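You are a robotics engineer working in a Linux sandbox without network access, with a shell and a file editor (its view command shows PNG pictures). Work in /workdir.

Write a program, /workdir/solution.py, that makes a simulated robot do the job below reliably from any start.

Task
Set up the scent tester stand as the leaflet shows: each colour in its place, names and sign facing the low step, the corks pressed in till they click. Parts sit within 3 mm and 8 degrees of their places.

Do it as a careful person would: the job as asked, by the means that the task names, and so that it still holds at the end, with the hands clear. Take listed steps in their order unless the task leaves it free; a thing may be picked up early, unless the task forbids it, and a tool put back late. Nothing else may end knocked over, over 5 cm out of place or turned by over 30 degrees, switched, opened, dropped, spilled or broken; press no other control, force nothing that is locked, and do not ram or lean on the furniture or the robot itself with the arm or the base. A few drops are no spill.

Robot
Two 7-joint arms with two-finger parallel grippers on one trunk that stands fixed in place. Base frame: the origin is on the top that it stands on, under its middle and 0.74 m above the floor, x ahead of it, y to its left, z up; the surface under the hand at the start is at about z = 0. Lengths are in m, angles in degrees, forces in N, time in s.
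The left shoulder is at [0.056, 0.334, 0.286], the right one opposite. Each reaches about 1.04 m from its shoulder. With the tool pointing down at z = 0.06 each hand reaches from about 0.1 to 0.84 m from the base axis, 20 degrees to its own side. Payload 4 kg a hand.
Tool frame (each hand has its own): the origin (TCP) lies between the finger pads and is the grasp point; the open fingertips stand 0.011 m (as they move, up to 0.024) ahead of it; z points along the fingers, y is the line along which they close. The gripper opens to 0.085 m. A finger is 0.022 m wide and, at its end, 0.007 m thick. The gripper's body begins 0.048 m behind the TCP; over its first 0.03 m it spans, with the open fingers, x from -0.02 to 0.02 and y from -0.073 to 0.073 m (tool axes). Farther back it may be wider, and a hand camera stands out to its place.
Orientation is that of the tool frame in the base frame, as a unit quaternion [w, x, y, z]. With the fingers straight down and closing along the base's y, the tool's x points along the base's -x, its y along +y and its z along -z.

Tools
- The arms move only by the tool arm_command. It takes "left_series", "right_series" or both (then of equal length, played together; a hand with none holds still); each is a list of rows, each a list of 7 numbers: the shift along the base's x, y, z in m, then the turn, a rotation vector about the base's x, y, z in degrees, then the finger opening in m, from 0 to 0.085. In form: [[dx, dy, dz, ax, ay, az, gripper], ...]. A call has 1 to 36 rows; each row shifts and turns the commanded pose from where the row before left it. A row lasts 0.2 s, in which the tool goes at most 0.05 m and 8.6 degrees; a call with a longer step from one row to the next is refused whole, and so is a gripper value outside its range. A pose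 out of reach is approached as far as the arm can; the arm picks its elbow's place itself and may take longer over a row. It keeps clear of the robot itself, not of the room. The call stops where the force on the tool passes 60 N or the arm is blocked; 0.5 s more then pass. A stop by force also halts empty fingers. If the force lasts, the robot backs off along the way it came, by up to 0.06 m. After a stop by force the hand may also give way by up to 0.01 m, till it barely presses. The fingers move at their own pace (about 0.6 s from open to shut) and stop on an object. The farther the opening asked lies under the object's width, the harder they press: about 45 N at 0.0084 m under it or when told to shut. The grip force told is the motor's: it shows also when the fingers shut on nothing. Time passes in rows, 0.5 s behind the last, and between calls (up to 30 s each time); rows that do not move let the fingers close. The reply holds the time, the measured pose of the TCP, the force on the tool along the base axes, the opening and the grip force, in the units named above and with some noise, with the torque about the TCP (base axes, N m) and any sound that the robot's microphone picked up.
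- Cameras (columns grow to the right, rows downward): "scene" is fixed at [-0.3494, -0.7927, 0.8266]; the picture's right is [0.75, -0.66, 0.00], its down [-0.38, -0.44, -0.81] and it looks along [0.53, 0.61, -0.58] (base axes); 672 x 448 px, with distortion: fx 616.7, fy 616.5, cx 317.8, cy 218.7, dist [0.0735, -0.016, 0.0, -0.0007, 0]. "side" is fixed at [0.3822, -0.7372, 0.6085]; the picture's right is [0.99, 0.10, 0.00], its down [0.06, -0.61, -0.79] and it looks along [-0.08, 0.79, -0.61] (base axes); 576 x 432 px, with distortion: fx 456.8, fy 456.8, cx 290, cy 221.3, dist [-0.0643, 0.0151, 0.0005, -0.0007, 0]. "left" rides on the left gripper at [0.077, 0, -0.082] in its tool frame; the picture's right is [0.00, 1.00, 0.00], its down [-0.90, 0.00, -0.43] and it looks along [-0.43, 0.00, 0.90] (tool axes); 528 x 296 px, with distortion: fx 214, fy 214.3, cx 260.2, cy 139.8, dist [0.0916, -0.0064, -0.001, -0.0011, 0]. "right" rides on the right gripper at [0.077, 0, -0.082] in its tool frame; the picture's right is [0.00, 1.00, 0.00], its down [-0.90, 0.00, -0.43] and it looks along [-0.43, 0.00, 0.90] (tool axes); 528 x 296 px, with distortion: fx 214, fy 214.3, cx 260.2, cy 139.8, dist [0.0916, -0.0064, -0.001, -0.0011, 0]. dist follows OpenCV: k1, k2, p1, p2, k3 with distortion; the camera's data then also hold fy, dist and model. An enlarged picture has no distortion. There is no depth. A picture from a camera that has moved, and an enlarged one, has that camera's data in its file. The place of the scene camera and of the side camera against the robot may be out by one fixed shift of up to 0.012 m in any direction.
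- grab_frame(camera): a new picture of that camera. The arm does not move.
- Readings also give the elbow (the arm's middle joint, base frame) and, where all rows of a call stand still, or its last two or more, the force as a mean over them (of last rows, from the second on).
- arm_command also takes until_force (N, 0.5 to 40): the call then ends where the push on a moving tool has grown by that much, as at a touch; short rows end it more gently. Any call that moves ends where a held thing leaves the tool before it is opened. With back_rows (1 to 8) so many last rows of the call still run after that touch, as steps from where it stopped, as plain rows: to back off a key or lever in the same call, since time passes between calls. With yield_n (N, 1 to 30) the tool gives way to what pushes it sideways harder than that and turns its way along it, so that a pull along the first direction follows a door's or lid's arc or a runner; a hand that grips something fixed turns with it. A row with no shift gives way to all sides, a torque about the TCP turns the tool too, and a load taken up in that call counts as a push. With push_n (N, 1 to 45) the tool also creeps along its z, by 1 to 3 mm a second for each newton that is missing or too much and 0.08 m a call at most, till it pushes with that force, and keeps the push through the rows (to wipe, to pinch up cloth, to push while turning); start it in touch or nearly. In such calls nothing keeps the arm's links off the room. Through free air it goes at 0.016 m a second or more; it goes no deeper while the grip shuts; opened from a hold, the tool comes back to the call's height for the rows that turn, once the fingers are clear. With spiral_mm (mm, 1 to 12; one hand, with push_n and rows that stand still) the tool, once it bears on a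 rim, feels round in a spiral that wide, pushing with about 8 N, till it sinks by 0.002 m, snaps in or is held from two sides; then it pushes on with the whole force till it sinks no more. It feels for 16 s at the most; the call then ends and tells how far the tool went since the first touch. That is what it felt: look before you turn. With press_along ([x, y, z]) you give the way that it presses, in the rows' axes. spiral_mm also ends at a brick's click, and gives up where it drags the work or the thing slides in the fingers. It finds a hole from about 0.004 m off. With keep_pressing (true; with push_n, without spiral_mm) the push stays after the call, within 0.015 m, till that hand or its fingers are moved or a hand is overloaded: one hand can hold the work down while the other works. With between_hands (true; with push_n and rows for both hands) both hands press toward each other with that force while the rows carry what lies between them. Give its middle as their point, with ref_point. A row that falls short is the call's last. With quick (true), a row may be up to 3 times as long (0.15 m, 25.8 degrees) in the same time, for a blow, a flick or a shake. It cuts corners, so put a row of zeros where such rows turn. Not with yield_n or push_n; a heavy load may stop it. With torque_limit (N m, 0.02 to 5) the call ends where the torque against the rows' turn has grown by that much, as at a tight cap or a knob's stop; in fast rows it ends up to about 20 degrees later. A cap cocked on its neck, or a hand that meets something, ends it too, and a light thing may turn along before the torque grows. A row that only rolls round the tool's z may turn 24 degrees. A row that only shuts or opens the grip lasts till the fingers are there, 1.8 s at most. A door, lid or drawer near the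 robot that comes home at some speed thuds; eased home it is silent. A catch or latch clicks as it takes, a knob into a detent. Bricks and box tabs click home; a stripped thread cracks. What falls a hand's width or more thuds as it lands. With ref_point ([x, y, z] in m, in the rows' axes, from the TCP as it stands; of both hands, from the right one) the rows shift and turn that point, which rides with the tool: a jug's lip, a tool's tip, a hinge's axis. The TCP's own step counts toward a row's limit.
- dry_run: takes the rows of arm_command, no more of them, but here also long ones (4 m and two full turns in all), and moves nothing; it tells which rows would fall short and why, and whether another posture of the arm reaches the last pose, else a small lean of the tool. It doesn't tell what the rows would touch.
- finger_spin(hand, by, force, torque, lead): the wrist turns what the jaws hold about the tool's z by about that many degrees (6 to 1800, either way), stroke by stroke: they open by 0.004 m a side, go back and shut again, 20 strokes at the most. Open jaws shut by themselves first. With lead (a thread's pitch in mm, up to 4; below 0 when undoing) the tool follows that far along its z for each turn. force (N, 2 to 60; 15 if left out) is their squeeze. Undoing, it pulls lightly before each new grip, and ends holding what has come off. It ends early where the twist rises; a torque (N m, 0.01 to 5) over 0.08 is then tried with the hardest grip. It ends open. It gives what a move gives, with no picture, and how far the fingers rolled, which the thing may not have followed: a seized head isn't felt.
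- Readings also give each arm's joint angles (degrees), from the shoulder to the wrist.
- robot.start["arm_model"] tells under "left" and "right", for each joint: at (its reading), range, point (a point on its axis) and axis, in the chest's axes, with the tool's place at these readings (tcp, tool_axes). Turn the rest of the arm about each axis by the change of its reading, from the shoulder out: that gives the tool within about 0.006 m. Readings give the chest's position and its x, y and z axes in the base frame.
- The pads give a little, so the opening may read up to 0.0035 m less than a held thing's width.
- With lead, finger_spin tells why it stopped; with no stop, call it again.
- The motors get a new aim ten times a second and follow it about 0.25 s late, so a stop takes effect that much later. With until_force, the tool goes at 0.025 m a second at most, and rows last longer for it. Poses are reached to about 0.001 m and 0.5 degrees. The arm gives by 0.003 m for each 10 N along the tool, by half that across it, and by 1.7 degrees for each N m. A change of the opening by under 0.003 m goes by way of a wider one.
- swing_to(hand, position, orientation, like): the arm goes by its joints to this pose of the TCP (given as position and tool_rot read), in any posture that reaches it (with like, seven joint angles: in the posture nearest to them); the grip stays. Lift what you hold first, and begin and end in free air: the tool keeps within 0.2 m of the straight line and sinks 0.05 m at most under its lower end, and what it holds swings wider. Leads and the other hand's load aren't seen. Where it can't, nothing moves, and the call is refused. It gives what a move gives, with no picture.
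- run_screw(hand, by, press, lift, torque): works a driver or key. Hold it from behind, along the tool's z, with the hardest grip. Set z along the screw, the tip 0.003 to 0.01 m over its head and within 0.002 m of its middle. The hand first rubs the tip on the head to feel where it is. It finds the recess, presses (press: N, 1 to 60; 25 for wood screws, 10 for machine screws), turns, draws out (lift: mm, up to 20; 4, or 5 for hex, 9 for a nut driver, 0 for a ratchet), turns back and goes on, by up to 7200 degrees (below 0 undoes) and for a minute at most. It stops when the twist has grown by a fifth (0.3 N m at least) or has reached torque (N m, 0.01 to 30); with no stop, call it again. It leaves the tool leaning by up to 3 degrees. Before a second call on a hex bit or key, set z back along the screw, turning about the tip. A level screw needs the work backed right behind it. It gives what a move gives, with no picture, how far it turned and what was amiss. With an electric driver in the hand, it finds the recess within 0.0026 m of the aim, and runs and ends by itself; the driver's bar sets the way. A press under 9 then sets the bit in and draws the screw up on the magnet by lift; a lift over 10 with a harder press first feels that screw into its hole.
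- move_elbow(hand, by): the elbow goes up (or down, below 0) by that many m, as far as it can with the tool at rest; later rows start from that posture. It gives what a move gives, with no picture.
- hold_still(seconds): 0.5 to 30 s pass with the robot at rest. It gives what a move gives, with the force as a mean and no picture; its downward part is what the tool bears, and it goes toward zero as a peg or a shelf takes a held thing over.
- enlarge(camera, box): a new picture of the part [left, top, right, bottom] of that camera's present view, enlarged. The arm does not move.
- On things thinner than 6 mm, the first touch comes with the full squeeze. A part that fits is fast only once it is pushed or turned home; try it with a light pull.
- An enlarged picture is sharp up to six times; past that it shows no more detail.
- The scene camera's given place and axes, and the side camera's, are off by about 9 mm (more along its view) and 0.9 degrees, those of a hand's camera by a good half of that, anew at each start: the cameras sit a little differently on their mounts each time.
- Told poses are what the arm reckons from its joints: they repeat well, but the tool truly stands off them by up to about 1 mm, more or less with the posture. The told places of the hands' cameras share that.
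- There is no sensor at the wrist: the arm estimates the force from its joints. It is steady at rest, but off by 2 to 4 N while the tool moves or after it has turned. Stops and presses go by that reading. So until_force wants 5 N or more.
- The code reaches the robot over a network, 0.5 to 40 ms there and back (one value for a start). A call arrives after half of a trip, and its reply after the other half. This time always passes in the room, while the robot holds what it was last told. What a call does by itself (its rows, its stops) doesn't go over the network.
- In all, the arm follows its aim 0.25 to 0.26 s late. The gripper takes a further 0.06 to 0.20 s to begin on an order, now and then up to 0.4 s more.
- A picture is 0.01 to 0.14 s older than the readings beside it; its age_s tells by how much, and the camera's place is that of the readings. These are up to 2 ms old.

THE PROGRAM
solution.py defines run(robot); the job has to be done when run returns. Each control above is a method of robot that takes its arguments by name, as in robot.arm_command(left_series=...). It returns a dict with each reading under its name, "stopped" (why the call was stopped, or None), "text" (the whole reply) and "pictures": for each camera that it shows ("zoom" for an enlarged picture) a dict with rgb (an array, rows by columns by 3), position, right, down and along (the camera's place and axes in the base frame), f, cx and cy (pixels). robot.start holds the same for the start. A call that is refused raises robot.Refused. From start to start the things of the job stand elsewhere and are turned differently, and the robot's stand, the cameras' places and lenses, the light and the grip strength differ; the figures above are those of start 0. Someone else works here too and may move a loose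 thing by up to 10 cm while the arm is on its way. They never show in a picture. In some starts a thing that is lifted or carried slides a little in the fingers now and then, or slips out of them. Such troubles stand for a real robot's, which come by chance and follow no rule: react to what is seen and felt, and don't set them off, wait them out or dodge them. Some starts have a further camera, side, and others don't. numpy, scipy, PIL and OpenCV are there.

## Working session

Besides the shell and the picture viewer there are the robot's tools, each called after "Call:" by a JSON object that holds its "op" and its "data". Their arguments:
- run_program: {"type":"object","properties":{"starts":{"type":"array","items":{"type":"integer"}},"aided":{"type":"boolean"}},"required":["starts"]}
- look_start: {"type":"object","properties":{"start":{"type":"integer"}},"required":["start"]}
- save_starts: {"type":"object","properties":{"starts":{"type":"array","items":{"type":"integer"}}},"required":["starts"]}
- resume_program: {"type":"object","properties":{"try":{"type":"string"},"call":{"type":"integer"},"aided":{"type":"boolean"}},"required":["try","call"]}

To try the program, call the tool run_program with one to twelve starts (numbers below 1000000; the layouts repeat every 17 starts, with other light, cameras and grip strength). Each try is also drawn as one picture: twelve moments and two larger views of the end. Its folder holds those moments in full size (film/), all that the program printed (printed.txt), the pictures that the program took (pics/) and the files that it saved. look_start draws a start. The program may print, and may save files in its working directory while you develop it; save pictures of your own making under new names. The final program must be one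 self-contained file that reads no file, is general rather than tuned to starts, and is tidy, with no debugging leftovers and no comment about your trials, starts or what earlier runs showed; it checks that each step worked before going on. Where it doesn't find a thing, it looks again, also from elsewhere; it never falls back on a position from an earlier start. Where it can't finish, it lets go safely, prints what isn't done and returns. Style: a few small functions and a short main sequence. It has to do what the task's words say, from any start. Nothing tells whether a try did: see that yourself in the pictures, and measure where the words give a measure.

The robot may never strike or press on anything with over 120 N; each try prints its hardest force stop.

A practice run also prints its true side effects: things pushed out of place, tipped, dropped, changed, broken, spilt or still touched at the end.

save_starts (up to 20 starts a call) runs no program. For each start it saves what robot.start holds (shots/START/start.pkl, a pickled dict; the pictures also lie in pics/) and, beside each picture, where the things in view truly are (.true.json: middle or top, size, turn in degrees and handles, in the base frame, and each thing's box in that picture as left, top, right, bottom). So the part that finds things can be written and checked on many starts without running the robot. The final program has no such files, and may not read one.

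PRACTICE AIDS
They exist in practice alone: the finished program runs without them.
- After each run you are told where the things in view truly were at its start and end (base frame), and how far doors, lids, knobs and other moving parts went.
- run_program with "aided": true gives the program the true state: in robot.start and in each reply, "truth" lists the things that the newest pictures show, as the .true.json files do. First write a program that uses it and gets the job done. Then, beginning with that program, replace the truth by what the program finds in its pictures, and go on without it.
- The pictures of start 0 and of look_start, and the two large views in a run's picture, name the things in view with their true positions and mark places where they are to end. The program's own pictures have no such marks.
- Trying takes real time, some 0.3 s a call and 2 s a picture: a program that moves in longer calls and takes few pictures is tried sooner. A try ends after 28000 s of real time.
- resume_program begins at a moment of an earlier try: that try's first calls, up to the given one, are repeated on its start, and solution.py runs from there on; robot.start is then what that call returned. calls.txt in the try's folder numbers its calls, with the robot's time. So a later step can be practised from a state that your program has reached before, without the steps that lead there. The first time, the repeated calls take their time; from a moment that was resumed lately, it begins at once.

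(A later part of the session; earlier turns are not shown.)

```bash
cd /workdir && wc -l src/*.py && cat src/a_head.py src/c_arm.py
```

```text
  259 src/a_head.py
  273 src/b_vision.py
  189 src/c_arm.py
  251 src/d_bench.py
  260 src/e_find.py
  227 src/f_job.py
 1459 total
"""Sets up the scent tester stand as its leaflet shows. Lengths are in m, angles in degrees.

A pose is a 4 x 4 matrix. A part's own frame lies in its middle, with z up; that of the block
and of the rack lies on the table. The writing on a plate, and the block's low step, face -y.
"""
import contextlib
import functools
import itertools
import re
from collections import namedtuple
from dataclasses import dataclass

import cv2
import numpy as np
from numpy.linalg import inv, norm
from scipy import fft, ndimage
from scipy.optimize import least_squares, linear_sum_assignment
from scipy.spatial.distance import cdist
from scipy.spatial.transform import Rotation

# ---------------------------------------------------------------- geometry

UP = np.array([0.0, 0.0, 1.0])
Shape = namedtuple('Shape', 'length width height round')
Solid = namedtuple('Solid', 'pose shape')


def shift(x=0.0, y=0.0, z=0.0):
    pose = np.eye(4)
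    pose[:3, 3] = x, y, z
    return pose


def turn(x=0.0, y=0.0, z=0.0):
    pose = np.eye(4)
    pose[:3, :3] = cv2.Rodrigues(np.radians([x, y, z], dtype=float))[0]
    return pose


def nudge(steps):
    """Changes of pose, each given as three shifts in mm and a rotation vector."""
    steps = np.asarray(steps, float)
    poses = np.zeros(steps.shape[:-1] + (4, 4))
    poses[..., :3, :3] = Rotation.from_rotvec(steps[..., 3:], degrees=True).as_matrix()
    poses[..., :3, 3], poses[..., 3, 3] = steps[..., :3] / 1000, 1
    return poses


def raised(pose, dz):
    return shift(z=dz) @ pose


def apply(pose, points):
    return np.asarray(points) @ pose[:3, :3].T + pose[:3, 3]


def wrap(angle):
    return (angle + 180) % 360 - 180


def heading(vector):
    return np.degrees(np.arctan2(vector[1], vector[0]))


def angle(a, b):
    return np.degrees(np.arccos(np.clip(a[:3] @ b[:3], -1, 1)))


def gap(a, b):
    return norm(a[:3, 3] - b[:3, 3])


def corners(xs, ys, zs):
    return np.array(list(itertools.product(xs, ys, zs)), float)


def standing(base, length, width, height, is_round=False):
    return Solid(base @ shift(z=height / 2), Shape(length, width, height, is_round))


def hull(solid):
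    """Points that span a box or a cylinder."""
    half = np.array(solid.shape[:3]) / 2
    if solid.shape.round:
        return apply(solid.pose, np.vstack([ring(1.035 * half[0], z, count=12)[:, 0] for z in (-half[2], half[2])]))
    return apply(solid.pose, corners(*zip(-half, half)))


def distances(points, solids, most=0.03):
    """Each point's distance to the nearest of the solids, up to `most`; below 0 inside one."""
    least = np.full(len(points), most, float)
    middles, sizes = np.reshape([(pose[:3, 3], shape[:3]) for pose, shape in solids], (-1, 2, 3)).swapaxes(0, 1)
    near = cdist(middles, points) < most + norm(sizes, axis=1, keepdims=True) / 2
    for k in np.flatnonzero(near.any(axis=1)):
        out = np.abs(solids[k].pose[:3, :3].T @ (points[near[k]] - middles[k]).T)
        if solids[k].shape.round:
            out[0], out[1] = np.hypot(out[0], out[1]), 0
        out -= sizes[k, :, None] / 2
        least[near[k]] = np.minimum(least[near[k]], norm(np.maximum(out, 0), axis=0) + np.minimum(out.max(axis=0), 0))
    return least


# ---------------------------------------------------------------- edge models


def edges(points, along, faces=(UP, UP), rim=0, smooth=0, inward=-0.15):
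    """An edge model. For each point it holds the place, the edge's direction, the normals of the two faces
    that meet there, a step into the part's colour, and whether it lies on a hole's rim or a smooth wall."""
    return np.stack(np.broadcast_arrays(points, along, *faces, points * inward, (rim, smooth, 0.0)), axis=1)


def ring(radius, z, x=0.0, y=0.0, count=32, slopes=(90, 90), **options):
    a = (np.arange(count) + 0.5) * 2 * np.pi / count
    out = np.column_stack([np.cos(a), np.sin(a), 0 * a])
    faces = [np.cos(slope) * out + np.sin(slope) * UP for slope in np.radians(slopes)]
    return edges(radius * out + (x, y, z), np.cross(UP, out), faces, **options)


def line(a, b, spacing=0.01, **options):
    way = np.subtract(b, a)
    shares = np.linspace(0, 1, max(3, round(norm(way) / spacing) + 1))[1:-1, None]
    return edges(a + shares * way, way / norm(way), **options)


def rectangle(width, depth, z, x=0.0, y=0.0, spacing=0.005, rim=0):
    ends = [(x + i * width / 2, y + j * depth / 2, z) for i, j in ((1, -1), (1, 1), (-1, 1), (-1, -1))]
    return np.vstack([line(ends[k - 1], ends[k], spacing, rim=rim) for k in range(4)])


def placed(pose, model):
    moved = model.copy()
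    moved[:, :5] = (model[:, :5].reshape(-1, 3) @ pose[:3, :3].T).reshape(-1, 5, 3)
    moved[:, 0] += pose[:3, 3]
    return moved


def visible(model, eyes):
    """Which edge points show from each eye, given in the model's frame."""
    one, other = (eyes @ model[:, k].T > np.sum(model[:, 0] * model[:, k], axis=1) for k in (2, 3))
    return np.where(model[:, 5, 1] > 0, one ^ other, one | other)


def part_edges(kind, spacing):
    half = np.array(SHAPES[kind][:3]) / 2
    if not SHAPES[kind].round:
        return np.vstack([line((a + b - along) * half, (a + b + along) * half, spacing / (1 + 1.5 * along[1]), faces=(a, b))
                          for along, u, v in (np.roll(np.eye(3), k, axis=0) for k in range(3))
                          for a, b in itertools.product((u, -u), (v, -v))])
    count = round(2 * np.pi * half[0] / spacing)
    (radius, top, _), (_, bottom, _) = RINGS[kind][:2]
    wall = line((radius, 0, bottom), (radius, 0, top), spacing, smooth=1,
                faces=[turn(z=side * 180 / count)[:3, 0] for side in (1, -1)])
    return np.vstack([ring(r, z, count=count, slopes=slopes, inward=-0.15 if r > 0.75 * radius else (0.2, 0.2, -0.03))
                      for r, z, slopes in RINGS[kind]]
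                     + [placed(turn(z=360 * k / count), wall) for k in range(count)])


# ---------------------------------------------------------------- the kit

SHAPES = {'plaque': Shape(0.044, 0.005, 0.034, False), 'sign': Shape(0.150, 0.005, 0.090, False),
          'jar': Shape(0.038, 0.038, 0.038, True), 'cork': Shape(0.032, 0.032, 0.019, True),
          'shaker': Shape(0.044, 0.044, 0.048, True)}
# A round part's edges, the wall's two ends first: radius, height and the slopes of the faces' normals.
RINGS = {'jar': [(0.019, 0.0188, (90, 0)), (0.0188, -0.0178, (-90, 0)), (0.0133, 0.019, (90, 90))],
         'cork': [(0.016, 0.0085, (45, 0)), (0.016, -0.0025, (-90, 0)), (0.015, 0.0095, (90, 90)),
                  (0.0125, -0.0095, (-90, -35))],
         'shaker': [(0.022, 0.0202, (90, 0)), (0.022, -0.0234, (-90, 0)), (0.019, 0.024, (90, 90))]}
FINE = {kind: part_edges(kind, 0.002) for kind in SHAPES}
COARSE = {kind: part_edges(kind, 0.012 if kind == 'sign' else 0.006) for kind in SHAPES}
# The ranges of each colour's hue, vividness and brightness, with the table's colour as white.
COLOURS = {'red': [((-12, 13), (0.35, 1), (0, 2))], 'tan': [((23, 40), (0.3, 0.57), (0, 2))],
           'yellow': [((39, 64), (0.53, 1), (0, 2)), ((52, 74), (0.27, 1), (1, 2))],
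           'green': [((82, 145), (0.25, 1), (0, 2))], 'blue': [((205, 250), (0.22, 1), (0, 2))],
           'purple': [((265, 338), (0.25, 1), (0, 2))], 'black': [((0, 360), (0, 0.26), (0, 0.45))],
           'white': [((0, 360), (0, 0.2), (0.7, 2))]}
HIGH, LOW, HOLE, PLUG = 0.046, 0.022, 0.010, 0.007
# The leaflet's plan, in the block's frame: x, the jar's y, the plaque's y and the step's height.
PLAN = {'red': (-0.093, 0.043, 0.003, HIGH), 'blue': (-0.031, 0.043, 0.003, HIGH),
        'green': (0.031, 0.043, 0.003, HIGH), 'yellow': (0.093, 0.043, 0.003, HIGH),
        'black': (-0.078, -0.041, -0.081, LOW), 'purple': (0.078, -0.041, -0.081, LOW)}
SIGN_Y, SHAKER_Y = 0.081, -0.047


def resting(kind, x, y, z):
    return shift(x, y, z + SHAPES[kind].height / 2)


# Each part's seat on the block, in the order of the leaflet's steps.
SEATS = {**{('plaque', colour): resting('plaque', x, y, z - HOLE) for colour, (x, _, y, z) in PLAN.items()},
         **{('jar', colour): resting('jar', x, y, z - HOLE) for colour, (x, y, _, z) in PLAN.items()},
         **{('cork', colour): resting('cork', x, y, z - HOLE + SHAPES['jar'].height - PLUG)
            for colour, (x, y, _, z) in PLAN.items()},
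         ('sign', None): resting('sign', 0, SIGN_Y, HIGH - HOLE),
         ('shaker', None): resting('shaker', 0, SHAKER_Y, LOW - HOLE)}
RACK_SLOTS = [resting('plaque', x, y, 0.006) for y in (-0.055, 0.0) for x in (0.06, 0.0, -0.06)]
RACK_SIGN = resting('sign', 0, 0.055, 0.006)

BLOCK_SOLIDS = [standing(shift(), 0.256, 0.188, LOW), standing(shift(y=0.042), 0.256, 0.104, HIGH)]
RACK_SOLIDS = [standing(shift(), 0.188, 0.143, 0.018)]
# The leaflet, the next kit's leaflet, the wall behind them and the wall on the left.
LEAFLET_SOLIDS = [standing(shift(x) @ turn(x=-30) @ shift(y=0.085), 0.42, 0.17, 0.3) for x in (0, 0.76)] + [
    standing(shift(y=0.285), 2, 0.2, 1), standing(shift(-0.69), 0.2, 2, 1)]

BLOCK_EDGES = np.vstack(
    [ring(0.0196, z, x, y, 24, rim=1) for x, y, _, z in PLAN.values()]
    + [rectangle(0.0452, 0.0059, z, x, y, rim=1) for x, _, y, z in PLAN.values()]
    + [ring(0.0226, LOW, 0, SHAKER_Y, 24, rim=1), rectangle(0.1512, 0.0059, HIGH, 0, SIGN_Y, 0.008, rim=1),
       rectangle(0.256, 0.104, HIGH, 0, 0.042, 0.01), line((-0.128, -0.094, LOW), (0.128, -0.094, LOW))]
    + [line((x, -0.094, LOW), (x, -0.01, LOW)) for x in (-0.128, 0.128)])
RACK_EDGES = np.vstack(
    [rectangle(0.188, 0.143, 0.018), rectangle(0.1512, 0.0059, 0.018, 0, 0.055, 0.008, rim=1)]
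    + [rectangle(0.0452, 0.0059, 0.018, *slot[:2, 3], rim=1) for slot in RACK_SLOTS])
FULL_RACK_EDGES = np.vstack(
    [rectangle(0.188, 0.143, 0.018, spacing=0.01), placed(RACK_SIGN, rectangle(0.15, 0.005, 0.045, spacing=0.01))]
    + [placed(slot, rectangle(0.044, 0.005, 0.017, spacing=0.008)) for slot in RACK_SLOTS])
LEAFLET_LINES = placed(shift(z=0.002) @ turn(x=-30), np.vstack([line((a, 0, z), (b, 0, z)) for a, b, z in (
    (-0.21, 0.21, 0), (0.057, 0.196, 0.0125), (0.057, 0.196, 0.114), (-0.2, 0.2, 0.138))]))
LEAFLET_EDGES = np.vstack([LEAFLET_LINES] + [line((x, 0, 0.002), (x, 0.15, 0.262)) for x in (-0.21, 0.21)])


@dataclass(eq=False)
class Part:
    """A part of the kit. A lost one's pose tells only where to look first; an unread one's print
    has not been seen since it fell. `failed` holds the plans that did not work on it."""
    kind: str
    colour: str
    pose: np.ndarray
    lost: bool = False
    unread: bool = False
    done: bool = False
    failed: tuple = ()

    @property
    def shape(self):
        return SHAPES[self.kind]

    @property
    def solid(self):
        return Solid(self.pose, self.shape)


@dataclass(eq=False)
class Fixture:
    """The block, the rack or the leaflet, with its edges and its solids in its own frame."""
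    edges: np.ndarray
    own_solids: list
    pose: np.ndarray = None
    lost: bool = False

    @property
    def solids(self):
        return [] if self.pose is None else [Solid(self.pose @ pose, shape) for pose, shape in self.own_solids]

    def bears(self, pose):
        return distances(np.array([[*pose[:2, 3], 0.01]]), self.solids)[0] < 0


class Trouble(Exception):
    """A step did not work."""

# ---------------------------------------------------------------- the arms

UPPER_ARM, FOREARM, WRIST = 0.4208, 0.3144, 0.3095
SIDES = {'left': 1, 'right': -1}
JOINT_LOW = np.array([-175, -126, -175, 2, -175, -117, -175])
JOINT_HIGH = np.array([175, 126, 175, 145, 175, 117, 175])
PARKED = np.array([0, -15, 0, 60, 0, 85, 0])
DOWN = turn(x=180)
# The table with the air just over it, which a travelling hand keeps out of.
TABLE = standing(shift(z=-0.1), 3, 3, 0.13)
# The arms' feet and the post between them, each with some room round it.
POST = standing(shift(z=0.1) @ turn(y=-15), 0.064, 0.064, 0.8, True)
ROBOT_SOLIDS = [standing(shift(0.06, 0.33 * side), 0.116, 0.116, 0.36, True) for side in SIDES.values()] + [
    POST, standing(shift(), 0.116, 0.116, 0.09, True), standing(shift(-0.018, 0, 0.07), 0.21, 0.07, 0.05)]


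def fingertip(opening):
    """How far the fingertips stand ahead of the TCP."""
    return np.sqrt(0.057 ** 2 - (opening / 2 - 0.006) ** 2) - 0.0328


def finger_solids(opening):
    inner, tip, solids = opening / 2, fingertip(opening), []
    for side in (1, -1):
        def level(half_x, near, far, z):
            return corners((-half_x, half_x), (side * near, side * far), (z,))
        joint = level(0.019, inner, inner + 0.031, tip - 0.047)
        solids += [np.vstack([level(0.011, inner, inner + 0.007, tip), level(0.011, inner, inner + 0.007, tip - 0.006)]),
                   np.vstack([level(0.011, inner, inner + 0.013, tip - 0.006), level(0.011, inner, inner + 0.013, tip - 0.047)]),
                   np.vstack([joint, level(0.019, 0.005, 0.062 + 0.18 * opening, -0.062 - 0.3 * opening)])]
    return solids


def lattice(solid, spacing):
    """Points spread through a solid that is given by eight corners."""
    points = solid.reshape(2, 2, 2, 3)
    for axis in range(3):
        near, far = np.moveaxis(points, axis, 0)
        points = np.linspace(near, far, 2 + int(np.abs(far - near).max() / spacing), axis=axis)
    return points.reshape(-1, 3)


HAND_BODY = np.vstack(
    [lattice(corners(*box), 0.013) for box in (((-0.055, 0.1), (-0.02, 0.02), (-0.078, -0.117)),
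                                               ((0.04, 0.083), (-0.047, 0.047), (-0.133, -0.175)))]
    + [ring(0.04 if z > -0.13 else 0.048 if z > -0.25 else 0.06, z, count=20)[:, 0]
       for z in np.arange(-0.085, -0.38, -0.012)])


@functools.cache
def hand_points(opening):
    return np.vstack([HAND_BODY, *map(lattice, finger_solids(opening), (0.008, 0.007, 0.014) * 2)])


def euler_zyz(pose, near):
    """Angles about z, y and z that give the pose's turn, the first within 90 of `near`."""
    first, second = heading(pose[:, 2]), np.degrees(np.arccos(np.clip(pose[2, 2], -1, 1)))
    if abs(wrap(first - near)) > 90:
        first, second = wrap(first + 180), -second
    return [first, second, heading((turn(y=-second) @ turn(z=-first) @ pose)[:, 0])]


def upright(x, y, z, yaw):
    return shift(x, y, z) @ turn(z=yaw) @ DOWN


class Arm:
    """One arm with its gripper and camera. `aim` is the pose that it was last sent to."""

    def __init__(self, robot, name, heard):
        self.robot, self.name, self.side, self.heard = robot, name, SIDES[name], heard
        self.shoulder = shift(0.06, 0.33 * self.side, 0.2858)
        self.ready = upright(0.35, 0.3 * self.side, 0.34, 0)
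        self.parked_other = standing(shift(y=-0.66 * self.side) @ self.shoulder @ turn(y=PARKED[1]), 0.09, 0.09, UPPER_ARM, True)
        self.signs = np.array([-self.side, 1, self.side, 1, self.side, 1, self.side])
        self.mount, self.white, self.picture = np.zeros(6), None, None
        self.opening, self.reading = 0.085, robot.start
        self.aim = self.pose

    def call(self, control, **arguments):
        """Works a control of the robot; returns why it was stopped, or None."""
        try:
            self.reading = getattr(self.robot, control)(**arguments)
        except self.robot.Refused as refusal:
            raise Trouble(f'{control} was refused: {refusal}') from refusal
        self.heard += re.findall(r'snap|pop', str(self.reading.get('heard')))
        if self.opening == 0 and self.read('width') < 0.002:
            raise Trouble('the fingers are empty')
        return self.reading['stopped']

    def read(self, what):
        return np.array(self.reading[f'{self.name}_{what}'])

    @property
    def pose(self):
        pose = shift(*self.read('position'))
        pose[:3, :3] = Rotation.from_quat(self.read('tool_rot'), scalar_first=True).as_matrix()
        return pose

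    def pose_at(self, joints):
        q = joints * self.signs
        return (self.shoulder @ turn(z=q[0]) @ turn(y=q[1]) @ turn(z=q[2]) @ shift(z=UPPER_ARM) @ turn(y=q[3])
                @ shift(z=FOREARM) @ turn(z=q[4]) @ turn(y=q[5]) @ turn(z=q[6] + 180) @ shift(z=WRIST))

    def joints_at(self, pose):
        """Elbow-up joint angles for the pose; None if one would be at its limit or the forearm too near the robot."""
        wrist = apply(pose, (0, 0, -WRIST)) - self.shoulder[:3, 3]
        far = norm(wrist)
        if not 0.2 < far < UPPER_ARM + FOREARM - 0.008:
            return None
        bend, rise, slope = np.degrees(np.arccos([
            (far ** 2 - UPPER_ARM ** 2 - FOREARM ** 2) / (2 * UPPER_ARM * FOREARM),
            (far ** 2 + UPPER_ARM ** 2 - FOREARM ** 2) / (2 * UPPER_ARM * far), wrist[2] / far]))
        upper_arm = turn(z=heading(wrist)) @ turn(y=slope - rise)
        forearm = apply(self.shoulder, np.linspace(UPPER_ARM * upper_arm[:3, 2], wrist, 8))
        if wrist[0] < 0.05 and distances(forearm, [POST, self.parked_other], most=1).min() < 0.058:
            return None
        hand = (upper_arm @ turn(y=bend)).T @ pose @ turn(z=180)
        joints = np.array([heading(wrist), slope - rise, 0, bend] + euler_zyz(hand, 0)) * self.signs
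        return joints if np.all((joints > JOINT_LOW + 3) & (joints < JOINT_HIGH - 3)) else None

    def routes(self, start, end):
        """Yields ways from one set of joint angles to another, the lowest and shortest first."""
        def lifted(joints, dz):
            return self.joints_at(raised(self.pose_at(joints), dz))

        for lifts in sorted(itertools.product((0, 0.04, 0.09, 0.16), repeat=2), key=sum):
            first, last = (lifted(q, dz) if dz else q for q, dz in zip((start, end), lifts))
            if first is None or last is None:
                continue
            middle, height = (first + last) / 2, max(self.pose_at(q)[2, 3] for q in (first, last))
            detours = [self.joints_at(upright(x, y * self.side, height + 0.02, 0)) for x, y in ((0.3, 0.1), (0.33, 0.3))]
            for between in [[], [lifted(middle, 0.05)]] + [[np.append(q[:6], middle[6])] for q in detours if q is not None]:
                if all(joints is not None for joints in between):
                    yield [start] + [first] * bool(lifts[0]) + between + [last] * bool(lifts[1]) + [end]

    def swing(self, joints):
        pose = self.pose_at(joints)
        quaternion = Rotation.from_matrix(pose[:3, :3]).as_quat(scalar_first=True)
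        stopped = self.call('swing_to', hand=self.name, position=pose[:3, 3].tolist(),
                            orientation=quaternion.tolist(), like=joints.tolist())
        self.aim = self.pose if stopped else pose
        if stopped:
            raise Trouble('the arm met something')

    def play(self, rows, **options):
        return self.call('arm_command', **{f'{self.name}_series': [[*row, self.opening] for row in rows]}, **options)

    def move(self, pose, step=0.015, **options):
        """Goes straight toward the pose; returns why it was stopped, or None."""
        way = pose[:3, 3] - self.aim[:3, 3]
        twist = Rotation.from_matrix(pose[:3, :3] @ self.aim[:3, :3].T).as_rotvec(degrees=True)
        count = int(np.clip(np.ceil(max(norm(way) / step, norm(twist) / 5)), 1, 36))
        stopped = self.play([(np.append(way, twist) / count).tolist()] * count, **options)
        short = (pose[:3, 3] - self.pose[:3, 3]) @ way / (way @ way + 1e-12) if stopped else 0
        self.aim = shift(*-short * way) @ pose
        return stopped

    def go(self, pose, **options):
        """Goes straight to the pose, through what should be free air."""
        for _ in range(2):
            stopped = self.move(pose, **options)
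            if gap(pose, self.pose) < 0.0025:
                return
            if stopped:
                raise Trouble('the hand was stopped on its way')
            self.aim = self.pose
        raise Trouble('the arm fell short')

    def grip(self, opening):
        self.opening = min(float(opening), 0.085)
        self.play([[0] * 6])

    def look(self, points=None):
        """A picture with the arm at rest: the whole one, or enlarged round the points."""
        self.call('hold_still', seconds=0.5)
        if points is None:
            picture = self.picture = self.robot.grab_frame(camera=self.name)['pictures'][self.name]
        else:
            pixels = View(self.picture, self.pose, self.mount, self.white).project(points)
            size = np.array(self.picture['rgb'].shape[1::-1])
            low, high = np.clip([pixels.min(axis=0) - 8, pixels.max(axis=0) + 8], 0, size)
            half = size / 2 * np.clip(((high - low) / size).max(), 1 / 4, 0.95)
            middle = np.clip((low + high) / 2, half, size - half)
            box = np.round([*(middle - half), *(middle + half)]).astype(int).tolist()
            picture = self.robot.enlarge(camera=self.name, box=box)['pictures']['zoom']
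        fingers = [apply(self.pose, solid) for solid in finger_solids(float(self.read('width')))]
        return View(picture, self.pose, self.mount, self.white).hide(fingers, depth=0)
```

```bash
cd /workdir && cat src/f_job.py
```

```text
# ---------------------------------------------------------------- moving the parts

TRIES, SEATED = 14, 0.0025


def approach(bench, part, plan):
    """Brings the hand over the part and looks at it. Returns the tool's pose on the part, or None
    if that is not where the plan has it."""
    planned = part.pose
    bench.use(plan.arm)
    plan.arm.grip(plan.grip.opening)
    bench.travel(hover(plan.pick))
    confirm(bench, part, 10)
    return None if part.lost or gap(planned, part.pose) > 0.005 else part.pose @ inv(planned) @ plan.pick


def drag(bench, part, plan, tool):
    """Drags a part along with the fingertips on top of it."""
    arm = bench.arm
    arm.go(raised(tool, 0.025), until_force=10)
    if not arm.move(raised(tool, -0.01), step=0.002, until_force=6):
        raise Trouble('the fingertips missed it')
    arm.move(plan.goal @ inv(part.pose) @ arm.aim, step=0.005, push_n=6)
    arm.aim = arm.pose
    note('  dragged', six(arm.pose), arm.read('contact_force'))
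    part.pose, part.lost, part.failed = plan.goal, True, ()
    arm.go(raised(arm.aim, 0.03))


def pick(bench, part, grip, tool):
    arm = bench.arm
    arm.go(hover(tool, 0.04), until_force=10)
    arm.go(tool, step=0.004, until_force=8)
    arm.grip(0)
    if not 0.7 * grip.width < arm.read('width') < grip.width + 0.004:
        raise Trouble('the grip missed it')
    bench.held, bench.grip = part, grip
    arm.go(raised(tool, HOVER), step=0.006)


def in_hand(bench):
    """The held part's pose in the tool's frame: as seen, where the camera can tell, or else as gripped."""
    arm, part, gripped = bench.arm, bench.held, inv(bench.grip.pose)
    if not part.shape.round:
        return gripped
    view = bench.look(around(arm.pose @ gripped, 0.03), at=part)
    seen = fit_part([view], part, arm.pose @ gripped, (10, 0.5, 10, 0, 8, 0), arm.pose @ shift(*gripped[:3, 3]))
    note('  in hand', six(inv(arm.pose) @ seen.pose @ inv(gripped) @ shift(*gripped[:3, 3])) - six(shift(*gripped[:3, 3])), round(seen.mean, 2), truth_of(part, seen.pose))
    return inv(arm.pose) @ seen.pose if seen.mean > SURE else gripped


def on_rim(part, height):
    return height > (SEATED if part.kind == 'cork' else 0.6 * HOLE)


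def insert(bench, tool, spiral):
    """Lowers the held part till it bears, and feels for the hole if it bears on the rim.
    Returns how much too high the tool stays; 0 once a cork has clicked."""
    arm = bench.arm

    def height():
        return 0 if bench.clicked else arm.pose[2, 3] - tool[2, 3]

    arm.go(raised(tool, 0.022), until_force=10)
    if not arm.move(raised(tool, -0.01), step=0.002, until_force=8):
        raise Trouble('nothing bears it')
    note('  stop', round((arm.pose - tool)[2, 3] * 1000, 1), bench.heard)
    if on_rim(bench.held, height()) and height() < 0.019:
        arm.play([[0] * 6] * 3, push_n=10, spiral_mm=spiral, press_along=[0, 0, -1])
        arm.aim = arm.pose
        note('  spiral', ((arm.pose - tool)[:3, 3] * 1000).round(1), bench.heard)
        arm.move(raised(tool, (arm.pose - tool)[2, 3]), step=0.001, until_force=6)
    return height()


def put(bench, goal):
    """Sets the held part down at the goal and lets go. Tells whether it went down the whole way."""
    arm, part, grip = bench.arm, bench.held, bench.grip
    tool = tool_pose(arm, part.kind, goal, grip, bench.solids())[1]
    if tool is None:
        raise Trouble('the hand cannot get at the place')
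    bench.travel(raised(tool, HOVER))
    goal = tool @ inv(grip.pose)
    for spiral in (2.5, 4):
        arm.go(raised(goal @ grip.pose, 0.035), until_force=10)
        goal = refit(bench, goal) @ goal
        height = insert(bench, goal @ inv(in_hand(bench)), spiral)
        if not on_rim(part, height):
            break
    arm.grip(grip.opening)
    part.pose, bench.held = raised(goal, height * (height > SEATED)), None
    arm.go(hover(arm.aim))
    return height < SEATED


def press(bench, cork):
    """Pushes a cork that sits loose on its jar home, with the fingertips."""
    grip, middle = fingertips(cork), shift(*cork.pose[:3, 3])
    options = [(*tool_pose(arm, 'cork', middle, grip, bench.solids(but=cork)), arm) for arm in bench.arms]
    _, tool, arm = min(options, key=lambda option: option[0])
    if tool is None:
        raise Trouble('no hand can get at it')
    bench.use(arm)
    arm.grip(grip.opening)
    bench.travel(hover(tool, 0.03))
    arm.move(raised(tool, -0.01), step=0.002, until_force=16)
    note('  press', round((arm.pose - tool)[2, 3] * 1000, 1), bench.heard)
    cork.done = arm.pose[2, 3] - tool[2, 3] < 0.001 or bench.clicked
    cork.lost = not cork.done
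    arm.go(hover(tool))


def let_go(bench):
    """After a failed step: sets down what the hand still holds, opens it and draws it back."""
    arm, part = bench.arm, bench.held
    if part is not None and arm.read('width') > 0.002:
        with contextlib.suppress(Trouble):
            arm.go(raised(arm.aim, 0.03), until_force=10)
            return put(bench, part.pose)
        with contextlib.suppress(Trouble):
            arm.move(raised(arm.aim, -0.2), step=0.006, until_force=8)
    if bench.held is not None:
        part.pose, bench.held = arm.pose @ inv(bench.grip.pose), None
    with contextlib.suppress(Trouble):
        arm.grip(max(arm.opening, bench.grip.opening if part else arm.read('width') + 0.008))
        arm.move(hover(arm.aim, np.clip(0.15 - arm.aim[2, 3], 0, HOVER)), until_force=15)


def at_home(part, seat):
    top = (0, 0, part.shape.height / 2)
    turned = max(angle(part.pose[:, k], seat[:, k]) for k in (2, 0)[:2 - part.shape.round])
    return turned < 7 and norm(apply(part.pose, top) - apply(seat, top)) < 0.004


def advance(bench, part, key):
    """Takes the next step that this part needs."""
    for fixture in (bench.block, bench.rack):
        if fixture.lost:
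            find_fixture(bench, fixture)
    for lost in [other for other in bench.parts if other.lost]:
        locate(bench, lost)
    seat = bench.block.pose @ SEATS[key]
    if not at_home(part, seat):
        move_part(bench, part, seat)
    elif part.unread:
        examine(bench, part, part.pose)
        part.unread = False
    elif part.kind == 'cork' and not bench.clicked:
        press(bench, part)
    else:
        part.done = True


def move_part(bench, part, seat):
    """Takes the part to its seat, or to a resting place on the way, and looks how it stands there."""
    plan, block, is_down = bench.plan(part, seat), bench.block.pose, False
    try:
        tool = approach(bench, part, plan)
        if tool is None:
            return
        if plan.grip.width:
            pick(bench, part, plan.grip, tool)
            is_down = put(bench, plan.goal)
        else:
            drag(bench, part, plan, tool)
    except Trouble:
        part.failed += (plan,) * bool(bench.held is None or bench.arm.read('width') > 0.002)
        raise
    if is_down and plan.goal is seat and part.kind != 'sign':
        confirm(bench, part, 1.5)
        part.pose = bench.block.pose @ inv(block) @ seat
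    elif plan.grip.width:
        refit(bench, part.pose)
        examine(bench, part, part.pose)


def install(bench, key):
    """Sets one part into its seat, trying again where a step fails."""
    kind, colour = key
    part = min((part for part in bench.parts if not part.done and part.kind == kind and part.colour in (colour, 'tan')),
               key=lambda part: gap(part.pose, bench.block.pose @ SEATS[key]))
    bench.heard.clear()
    reason = 'it does not stay in its place'
    note('==', kind, colour)
    for _ in range(TRIES):
        try:
            advance(bench, part, key)
        except Trouble as trouble:
            note('TROUBLE', trouble, truth_of(part, None))
            for fixture in (bench.block, bench.rack):
                fixture.lost |= fixture.bears(bench.arm.pose)
            let_go(bench)
            reason, part.lost = str(trouble), not part.done
        if part.done:
            return
    raise Trouble(reason)


def take_stock(bench):
    """Surveys the table, from other places if need be."""
    bench.use(bench.arms[1])
    for x in (0.35, 0.27):
        with contextlib.suppress(Trouble):
            return survey(bench, x)
    survey(bench, 0.42)


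def check_sign(bench):
    """Looks at the tall sign once more, as a jolt to the block can tip it, and sets it right if need be."""
    sign = next(part for part in bench.parts if part.kind == 'sign')
    sign.done, sign.unread = False, True
    install(bench, ('sign', None))


def run(robot):
    bench = Bench(robot)
    try:
        take_stock(bench)
        for key in SEATS:
            install(bench, key)
        check_sign(bench)
    except Trouble as trouble:
        left = ', '.join(f'{part.colour or "the"} {part.kind}' for part in bench.parts if not part.done)
        print(f'Stopped, as {trouble}. Not in place: {left or "all parts"}.')
    with contextlib.suppress(Trouble):
        bench.use(None)
```

```bash
cd /workdir && cat src/d_bench.py
```

```text
# ---------------------------------------------------------------- grips and ways

HOVER, PAD, MOST_TILT = 0.06, 0.011, 58
# How far from the top the fingers reach down a part: as a rule, and where there is little room.
GRIP_DEPTHS = {'plaque': (0.018, 0.012), 'sign': (0.035, 0.022), 'jar': (0.022, 0.014), 'cork': (0.0105, 0.007),
               'shaker': (0.026, 0.016)}
LEANS = (0, 12, 22, 35, 45, 55, 70, 90, 110, 125, 135, 145, 160, 180)
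Grip = namedtuple('Grip', 'cost pose width opening')
# A plan whose grip has no width drags the part instead of carrying it.
Plan = namedtuple('Plan', 'cost arm grip pick goal')


def grip_on(kind, axes, lean, depth, cost):
    """A grip that closes along the y of these axes, and comes from their z, leaning about y."""
    across, width, height = np.abs(axes[:3, :3].T @ SHAPES[kind][:3])
    sin, cos = np.sin(np.radians(lean)), np.cos(np.radians(lean))
    aside = np.sign(lean % 180 and lean) * ((depth - across / 2) * sin ** 2 if width < 0.01 else
                                            min(PAD * abs(sin), across / 2 - PAD * abs(cos) - 0.001))
    level = (height / 2 - min(depth, height - 0.001) + PAD * abs(sin)) * (1 if abs(lean) <= 90 else -1)
    pose = axes @ shift(aside, 0, level) @ DOWN @ turn(y=lean) @ shift(z=-fingertip(width))
    return Grip(cost, pose, width, width + (0.011 if width > 0.01 else 0.024 if kind == 'sign' else 0.007))


def grips(kind):
    """Yields the grips on a part, the usual ones first."""
    usual, shallow = GRIP_DEPTHS[kind]
    for lean in (sign * lean for lean in LEANS for sign in (1, -1)[:1 + bool(lean % 180)]):
        depths = [(usual, 0), (shallow, 2)] if abs(lean) < 30 else [(0.037, 0), (usual, 2 + abs(lean) // 30)]
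        for (depth, cost), yaw in itertools.product(depths, (0,) if SHAPES[kind].round else (0, 180)):
            yield grip_on(kind, turn(z=yaw), lean, depth, cost)
    if SHAPES[kind].round:
        yield from (grip_on(kind, turn(x=x), 0, depth, 6) for x in (90, -90) for depth in (0.027, 0.016))
    elif kind == 'plaque':
        for axes, lean, yaw in itertools.product((turn(), turn(y=90)), (45, 35, 135, 145, 90), (90, -90)):
            yield from (grip_on(kind, axes @ turn(z=yaw), sign * lean, depth, cost)
                        for sign in (1, -1) for depth, cost in ((0.028, 6), (0.0205, 8)))


def fingertips(part):
    """The nearly shut fingertips set on top of a part, as a grip in an upright frame at its middle."""
    axis = np.abs(part.pose[2, :3]).argmax()
    return Grip(0, shift(z=part.shape[axis] / 2 / abs(part.pose[2, axis]) + fingertip(0.004)) @ DOWN, 0, 0.004)


def tilt(tool):
    return angle(tool[:, 2], -UP)


def hover(tool, height=HOVER):
    """The pose from which the hand looks at a part, and comes down on it."""
    return tool @ shift(z=height / tool[2, 2])


def clearance(poses, body, solids):
    return min(distances(apply(pose, body), solids).min() for pose in poses)


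def steps_along(route, step):
    """Joint angles along a route, no farther apart than the step."""
    return [joints for a, b in itertools.pairwise(route)
            for joints in np.linspace(a, b, 2 + int(np.abs((b - a) / step).max()))[1:]]


def least_above(values, bound):
    """The least of the values; None, and at once, if one is not above the bound."""
    least = np.inf
    for value in values:
        if value <= bound:
            return None
        least = min(least, value)
    return least


def crowding(poses, hand, solids):
    """The cost of the hand having little room at these poses."""
    room = clearance(poses, hand, solids)
    return 1000 * max(0, 0.006 - room) + 20000 * max(0, -room) if room > -0.0015 else np.inf


def tool_pose(arm, kind, pose, grip, solids, bound=np.inf):
    """The cost and the pose of the tool that holds a part at this pose, upright and with room round
    it if it can be. The pose is None where the cost would pass the bound."""
    hand, best, roll = hand_points(grip.opening), (bound, None), arm.read('joint angles')[6]
    for spin in range(0, 360, 15) if SHAPES[kind].round else (0,):
        tool = pose @ turn(z=spin) @ grip.pose
        cost = tilt(tool) / 6
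        if tilt(tool) > MOST_TILT or cost >= best[0] or apply(tool, hand)[:, 2].min() < -0.0005:
            continue
        ends = hover(tool), raised(tool, HOVER)
        joints = [arm.joints_at(end) for end in (tool, *ends)]
        if any(q is None for q in joints):
            continue
        cost += abs(joints[0][6] - roll) / 200 + max(0, abs(joints[0][6]) - 150) / 20
        if cost < best[0] and cost + crowding([tool], hand, solids) < best[0]:
            cost += crowding(np.vstack([np.linspace(tool, end, 4) for end in ends]), hand, solids)
            if cost < best[0] and clearance([tool], hand_points(grip.width), solids) > -0.001:
                best = cost, tool
    return best


class Bench:
    """What is known of the table and all on it, and the ways of the arms over it."""

    def __init__(self, robot):
        self.heard, self.parts = [], []
        self.arms = [Arm(robot, name, self.heard) for name in SIDES]
        self.block, self.rack = Fixture(BLOCK_EDGES, BLOCK_SOLIDS), Fixture(RACK_EDGES, RACK_SOLIDS)
        self.leaflet = Fixture(LEAFLET_EDGES, LEAFLET_SOLIDS)
        self.arm = self.held = self.grip = None

    @property
    def clicked(self):
        return self.heard[-1:] == ['snap']

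    def known(self, but=None):
        return [part for part in self.parts if not part.lost and part not in (but, self.held)]

    def solids(self, but=None):
        return (ROBOT_SOLIDS + self.block.solids + self.rack.solids + self.leaflet.solids
                + [part.solid for part in self.known(but)])

    def parts_on(self, fixture):
        return [part for part in self.known() if fixture.bears(part.pose)]

    def place(self, fixture, pose):
        """Notes a new pose of the block or the rack, and of all that stands on it. Returns the change."""
        change = pose @ inv(fixture.pose)
        for part in self.parts_on(fixture):
            part.pose = change @ part.pose
        fixture.pose, fixture.lost = pose, False
        return change

    def look(self, points=None, at=None):
        """A view from the working hand, with what the other parts hide marked."""
        solids = [part.solid for part in self.known(but=at)]
        if self.held not in (None, at):
            solids.append(Solid(self.arm.pose @ inv(self.grip.pose), self.held.shape))
        return self.arm.look(points).hide(map(hull, solids))

    def body(self):
        """Points of the working hand and of what it holds, in the tool's frame."""
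        if self.held is None:
            return hand_points(self.arm.opening)
        return np.vstack([hand_points(self.grip.width), hull(Solid(inv(self.grip.pose), self.held.shape))])

    def use(self, arm):
        """Parks the working arm, high and out of the way, and brings this one."""
        if arm is not self.arm:
            if self.arm is not None:
                self.travel(self.arm.ready)
                self.arm.swing(PARKED)
            self.arm = arm
            if arm is not None:
                arm.swing(arm.joints_at(arm.ready))

    def travel(self, goal):
        """Swings the working arm to the pose, by the simplest way that keeps well clear of everything."""
        arm, body, solids = self.arm, self.body(), self.solids() + [TABLE]
        start, end = arm.read('joint angles'), arm.joints_at(goal)
        if end is None:
            raise Trouble('a pose is out of reach')
        ends = [(pose, clearance([pose], body, solids) - 0.002) for pose in map(arm.pose_at, (start, end))]

        def margin(pose):
            """The room at a pose, less what is wanted there: that is less near the ends of the way."""
            room, wanted = clearance([pose], body, solids), min(room + gap(pose, at) / 5 for at, room in ends)
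            return room - min(wanted, 0.025) if room > min(wanted, 0.003) else -np.inf

        best = -np.inf, None
        for route in arm.routes(start, end):
            margins = map(margin, map(arm.pose_at, steps_along(route, (3, 3, 5, 3, 5, 5, 10))))
            this = least_above(margins, best[0] + 0.001)
            best = best if this is None else (this, route)
            if best[0] >= 0:
                break
        note('  travel margin', round(best[0], 4), [round(e[1], 4) for e in ends], best[1] and len(best[1])) if best[0] < -0.003 or min(e[1] for e in ends) < 0 else 0
        if best[1] is None:
            raise Trouble('there is no free way')
        for joints in steps_along(best[1], (60, 60, 360, 360, 70, 70, 360)):
            arm.swing(joints)

    def resting_places(self, part):
        """Free places, each with a cost, where a part can be set down to be gripped anew."""
        solids, (length, width, height, is_round) = self.solids(), part.shape
        spots = corners(np.arange(0.14, 0.48, 0.04), np.arange(-0.36, 0.45, 0.04), (0.02,))
        room = distances(spots, solids, most=0.09) - norm(spots - part.pose[:3, 3], axis=1) / 12
        spots = spots[np.argsort(-room)[:12:3], :2]
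        if is_round:
            erect = [shift(x, y, height / 2) for x, y in spots]
        else:
            slots = [self.block.pose @ resting(part.kind, 0, SIGN_Y, HIGH - HOLE)] + [
                self.rack.pose @ slot for slot in (RACK_SLOTS if part.kind == 'plaque' else [RACK_SIGN])]
            others = [other.solid for other in self.known()]
            sideways = shift(z=(length - height) / 2)
            erect = [slot @ turn(z=yaw) @ way for slot in slots for yaw in (0, 180)
                     for way in (turn(), sideways @ turn(y=90))
                     if distances(apply(slot, FINE[part.kind][:, 0]), others).min() > 0.005]
        lying = [shift(x, y, width / 2) @ turn(z=yaw) @ turn(x=roll)
                 for x, y in spots for yaw in range(0, 360, 90) for roll in (-90, 90)[:2 - is_round]]
        return [(20, pose) for pose in erect] + [(45, pose) for pose in lying if part.kind != 'sign']

    def carry(self, part, start, goal, bound=np.inf):
        """The plan, cheaper than the bound, that takes the part from one pose to another in one grip."""
        best, solids = Plan(bound, None, None, None, goal), self.solids(but=part)
        for grip, arm in itertools.product(grips(part.kind), self.arms):
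            cost = grip.cost + 2 * (arm is not self.arm) + sum(
                3 + 5 * np.allclose(old.grip.pose, grip.pose) for old in part.failed if old.arm is arm)
            pick_cost, pick = tool_pose(arm, part.kind, start, grip, solids, best.cost - cost)
            if pick is not None:
                put_cost, put = tool_pose(arm, part.kind, goal, grip, solids, best.cost - cost - pick_cost)
                best = best if put is None else Plan(cost + pick_cost + put_cost, arm, grip, pick, goal)
        return best

    def open_ways(self, part):
        """Yields the shifts by which a part can slide freely to where it has more room, the best first."""
        solids, points = self.solids(but=part), apply(part.pose, FINE[part.kind][:, 0])

        def room(way):
            return distances(points + way, solids, most=0.06).min()

        ways = [turn(z=yaw)[:3, 0] * far for yaw in range(0, 360, 15) for far in (0.025, 0.05, 0.09)]
        for way in sorted(ways, key=lambda way: norm(way) / 8 - room(way)):
            (x, y, _), rooms = part.pose[:3, 3] + way, [room(way * share) for share in np.linspace(0, 1, 12)]
            if 0.1 < x < 0.6 and abs(y) < 0.5 and rooms[-1] > rooms[0] + 0.004 and min(rooms) > np.clip(rooms[0], -0.003, 0.003) - 0.001:
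                yield way

    def drag(self, part):
        """The plan that drags the part out into the open, or None."""
        solids, grip = self.solids(but=part), fingertips(part)
        for way, arm, yaw in itertools.product(self.open_ways(part), self.arms, range(0, 360, 30)):
            tool = shift(*part.pose[:3, 3]) @ turn(z=yaw) @ grip.pose
            tools = [raised(step, dz) for step in np.linspace(tool, shift(*way) @ tool, 8) for dz in (0, HOVER)]
            if all(arm.joints_at(step) is not None for step in tools) and crowding(tools, hand_points(grip.opening), solids) < 4:
                return Plan(0, arm, grip, tool, shift(*way) @ part.pose)
        return None

    def plan(self, part, seat):
        """The arm and the grip that take the part to its seat, or to a resting place on the way there."""
        best = self.carry(part, part.pose, seat)
        for extra, place in self.resting_places(part):
            if extra < best.cost and (first := self.carry(part, part.pose, place, best.cost - extra)).arm:
                cost = extra + first.cost + self.carry(part, place, seat, 80).cost
                best = first._replace(cost=cost) if cost < best.cost else best
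        if best.arm is None or len(part.failed) > 3 or clearance(
                [best.pick], hand_points(best.grip.opening), self.solids(but=part)) < 0:
            best = self.drag(part) or best
        if best.arm is None:
            raise Trouble('no hand can get at it')
        note('  plan', best.arm.name, round(best.cost, 1), 'grip', six(best.grip.pose), 'w', round(best.grip.width, 3), 'tilt', round(tilt(best.pick)), 'goal', 'seat' if best.goal is seat else six(best.goal))
        return best
```

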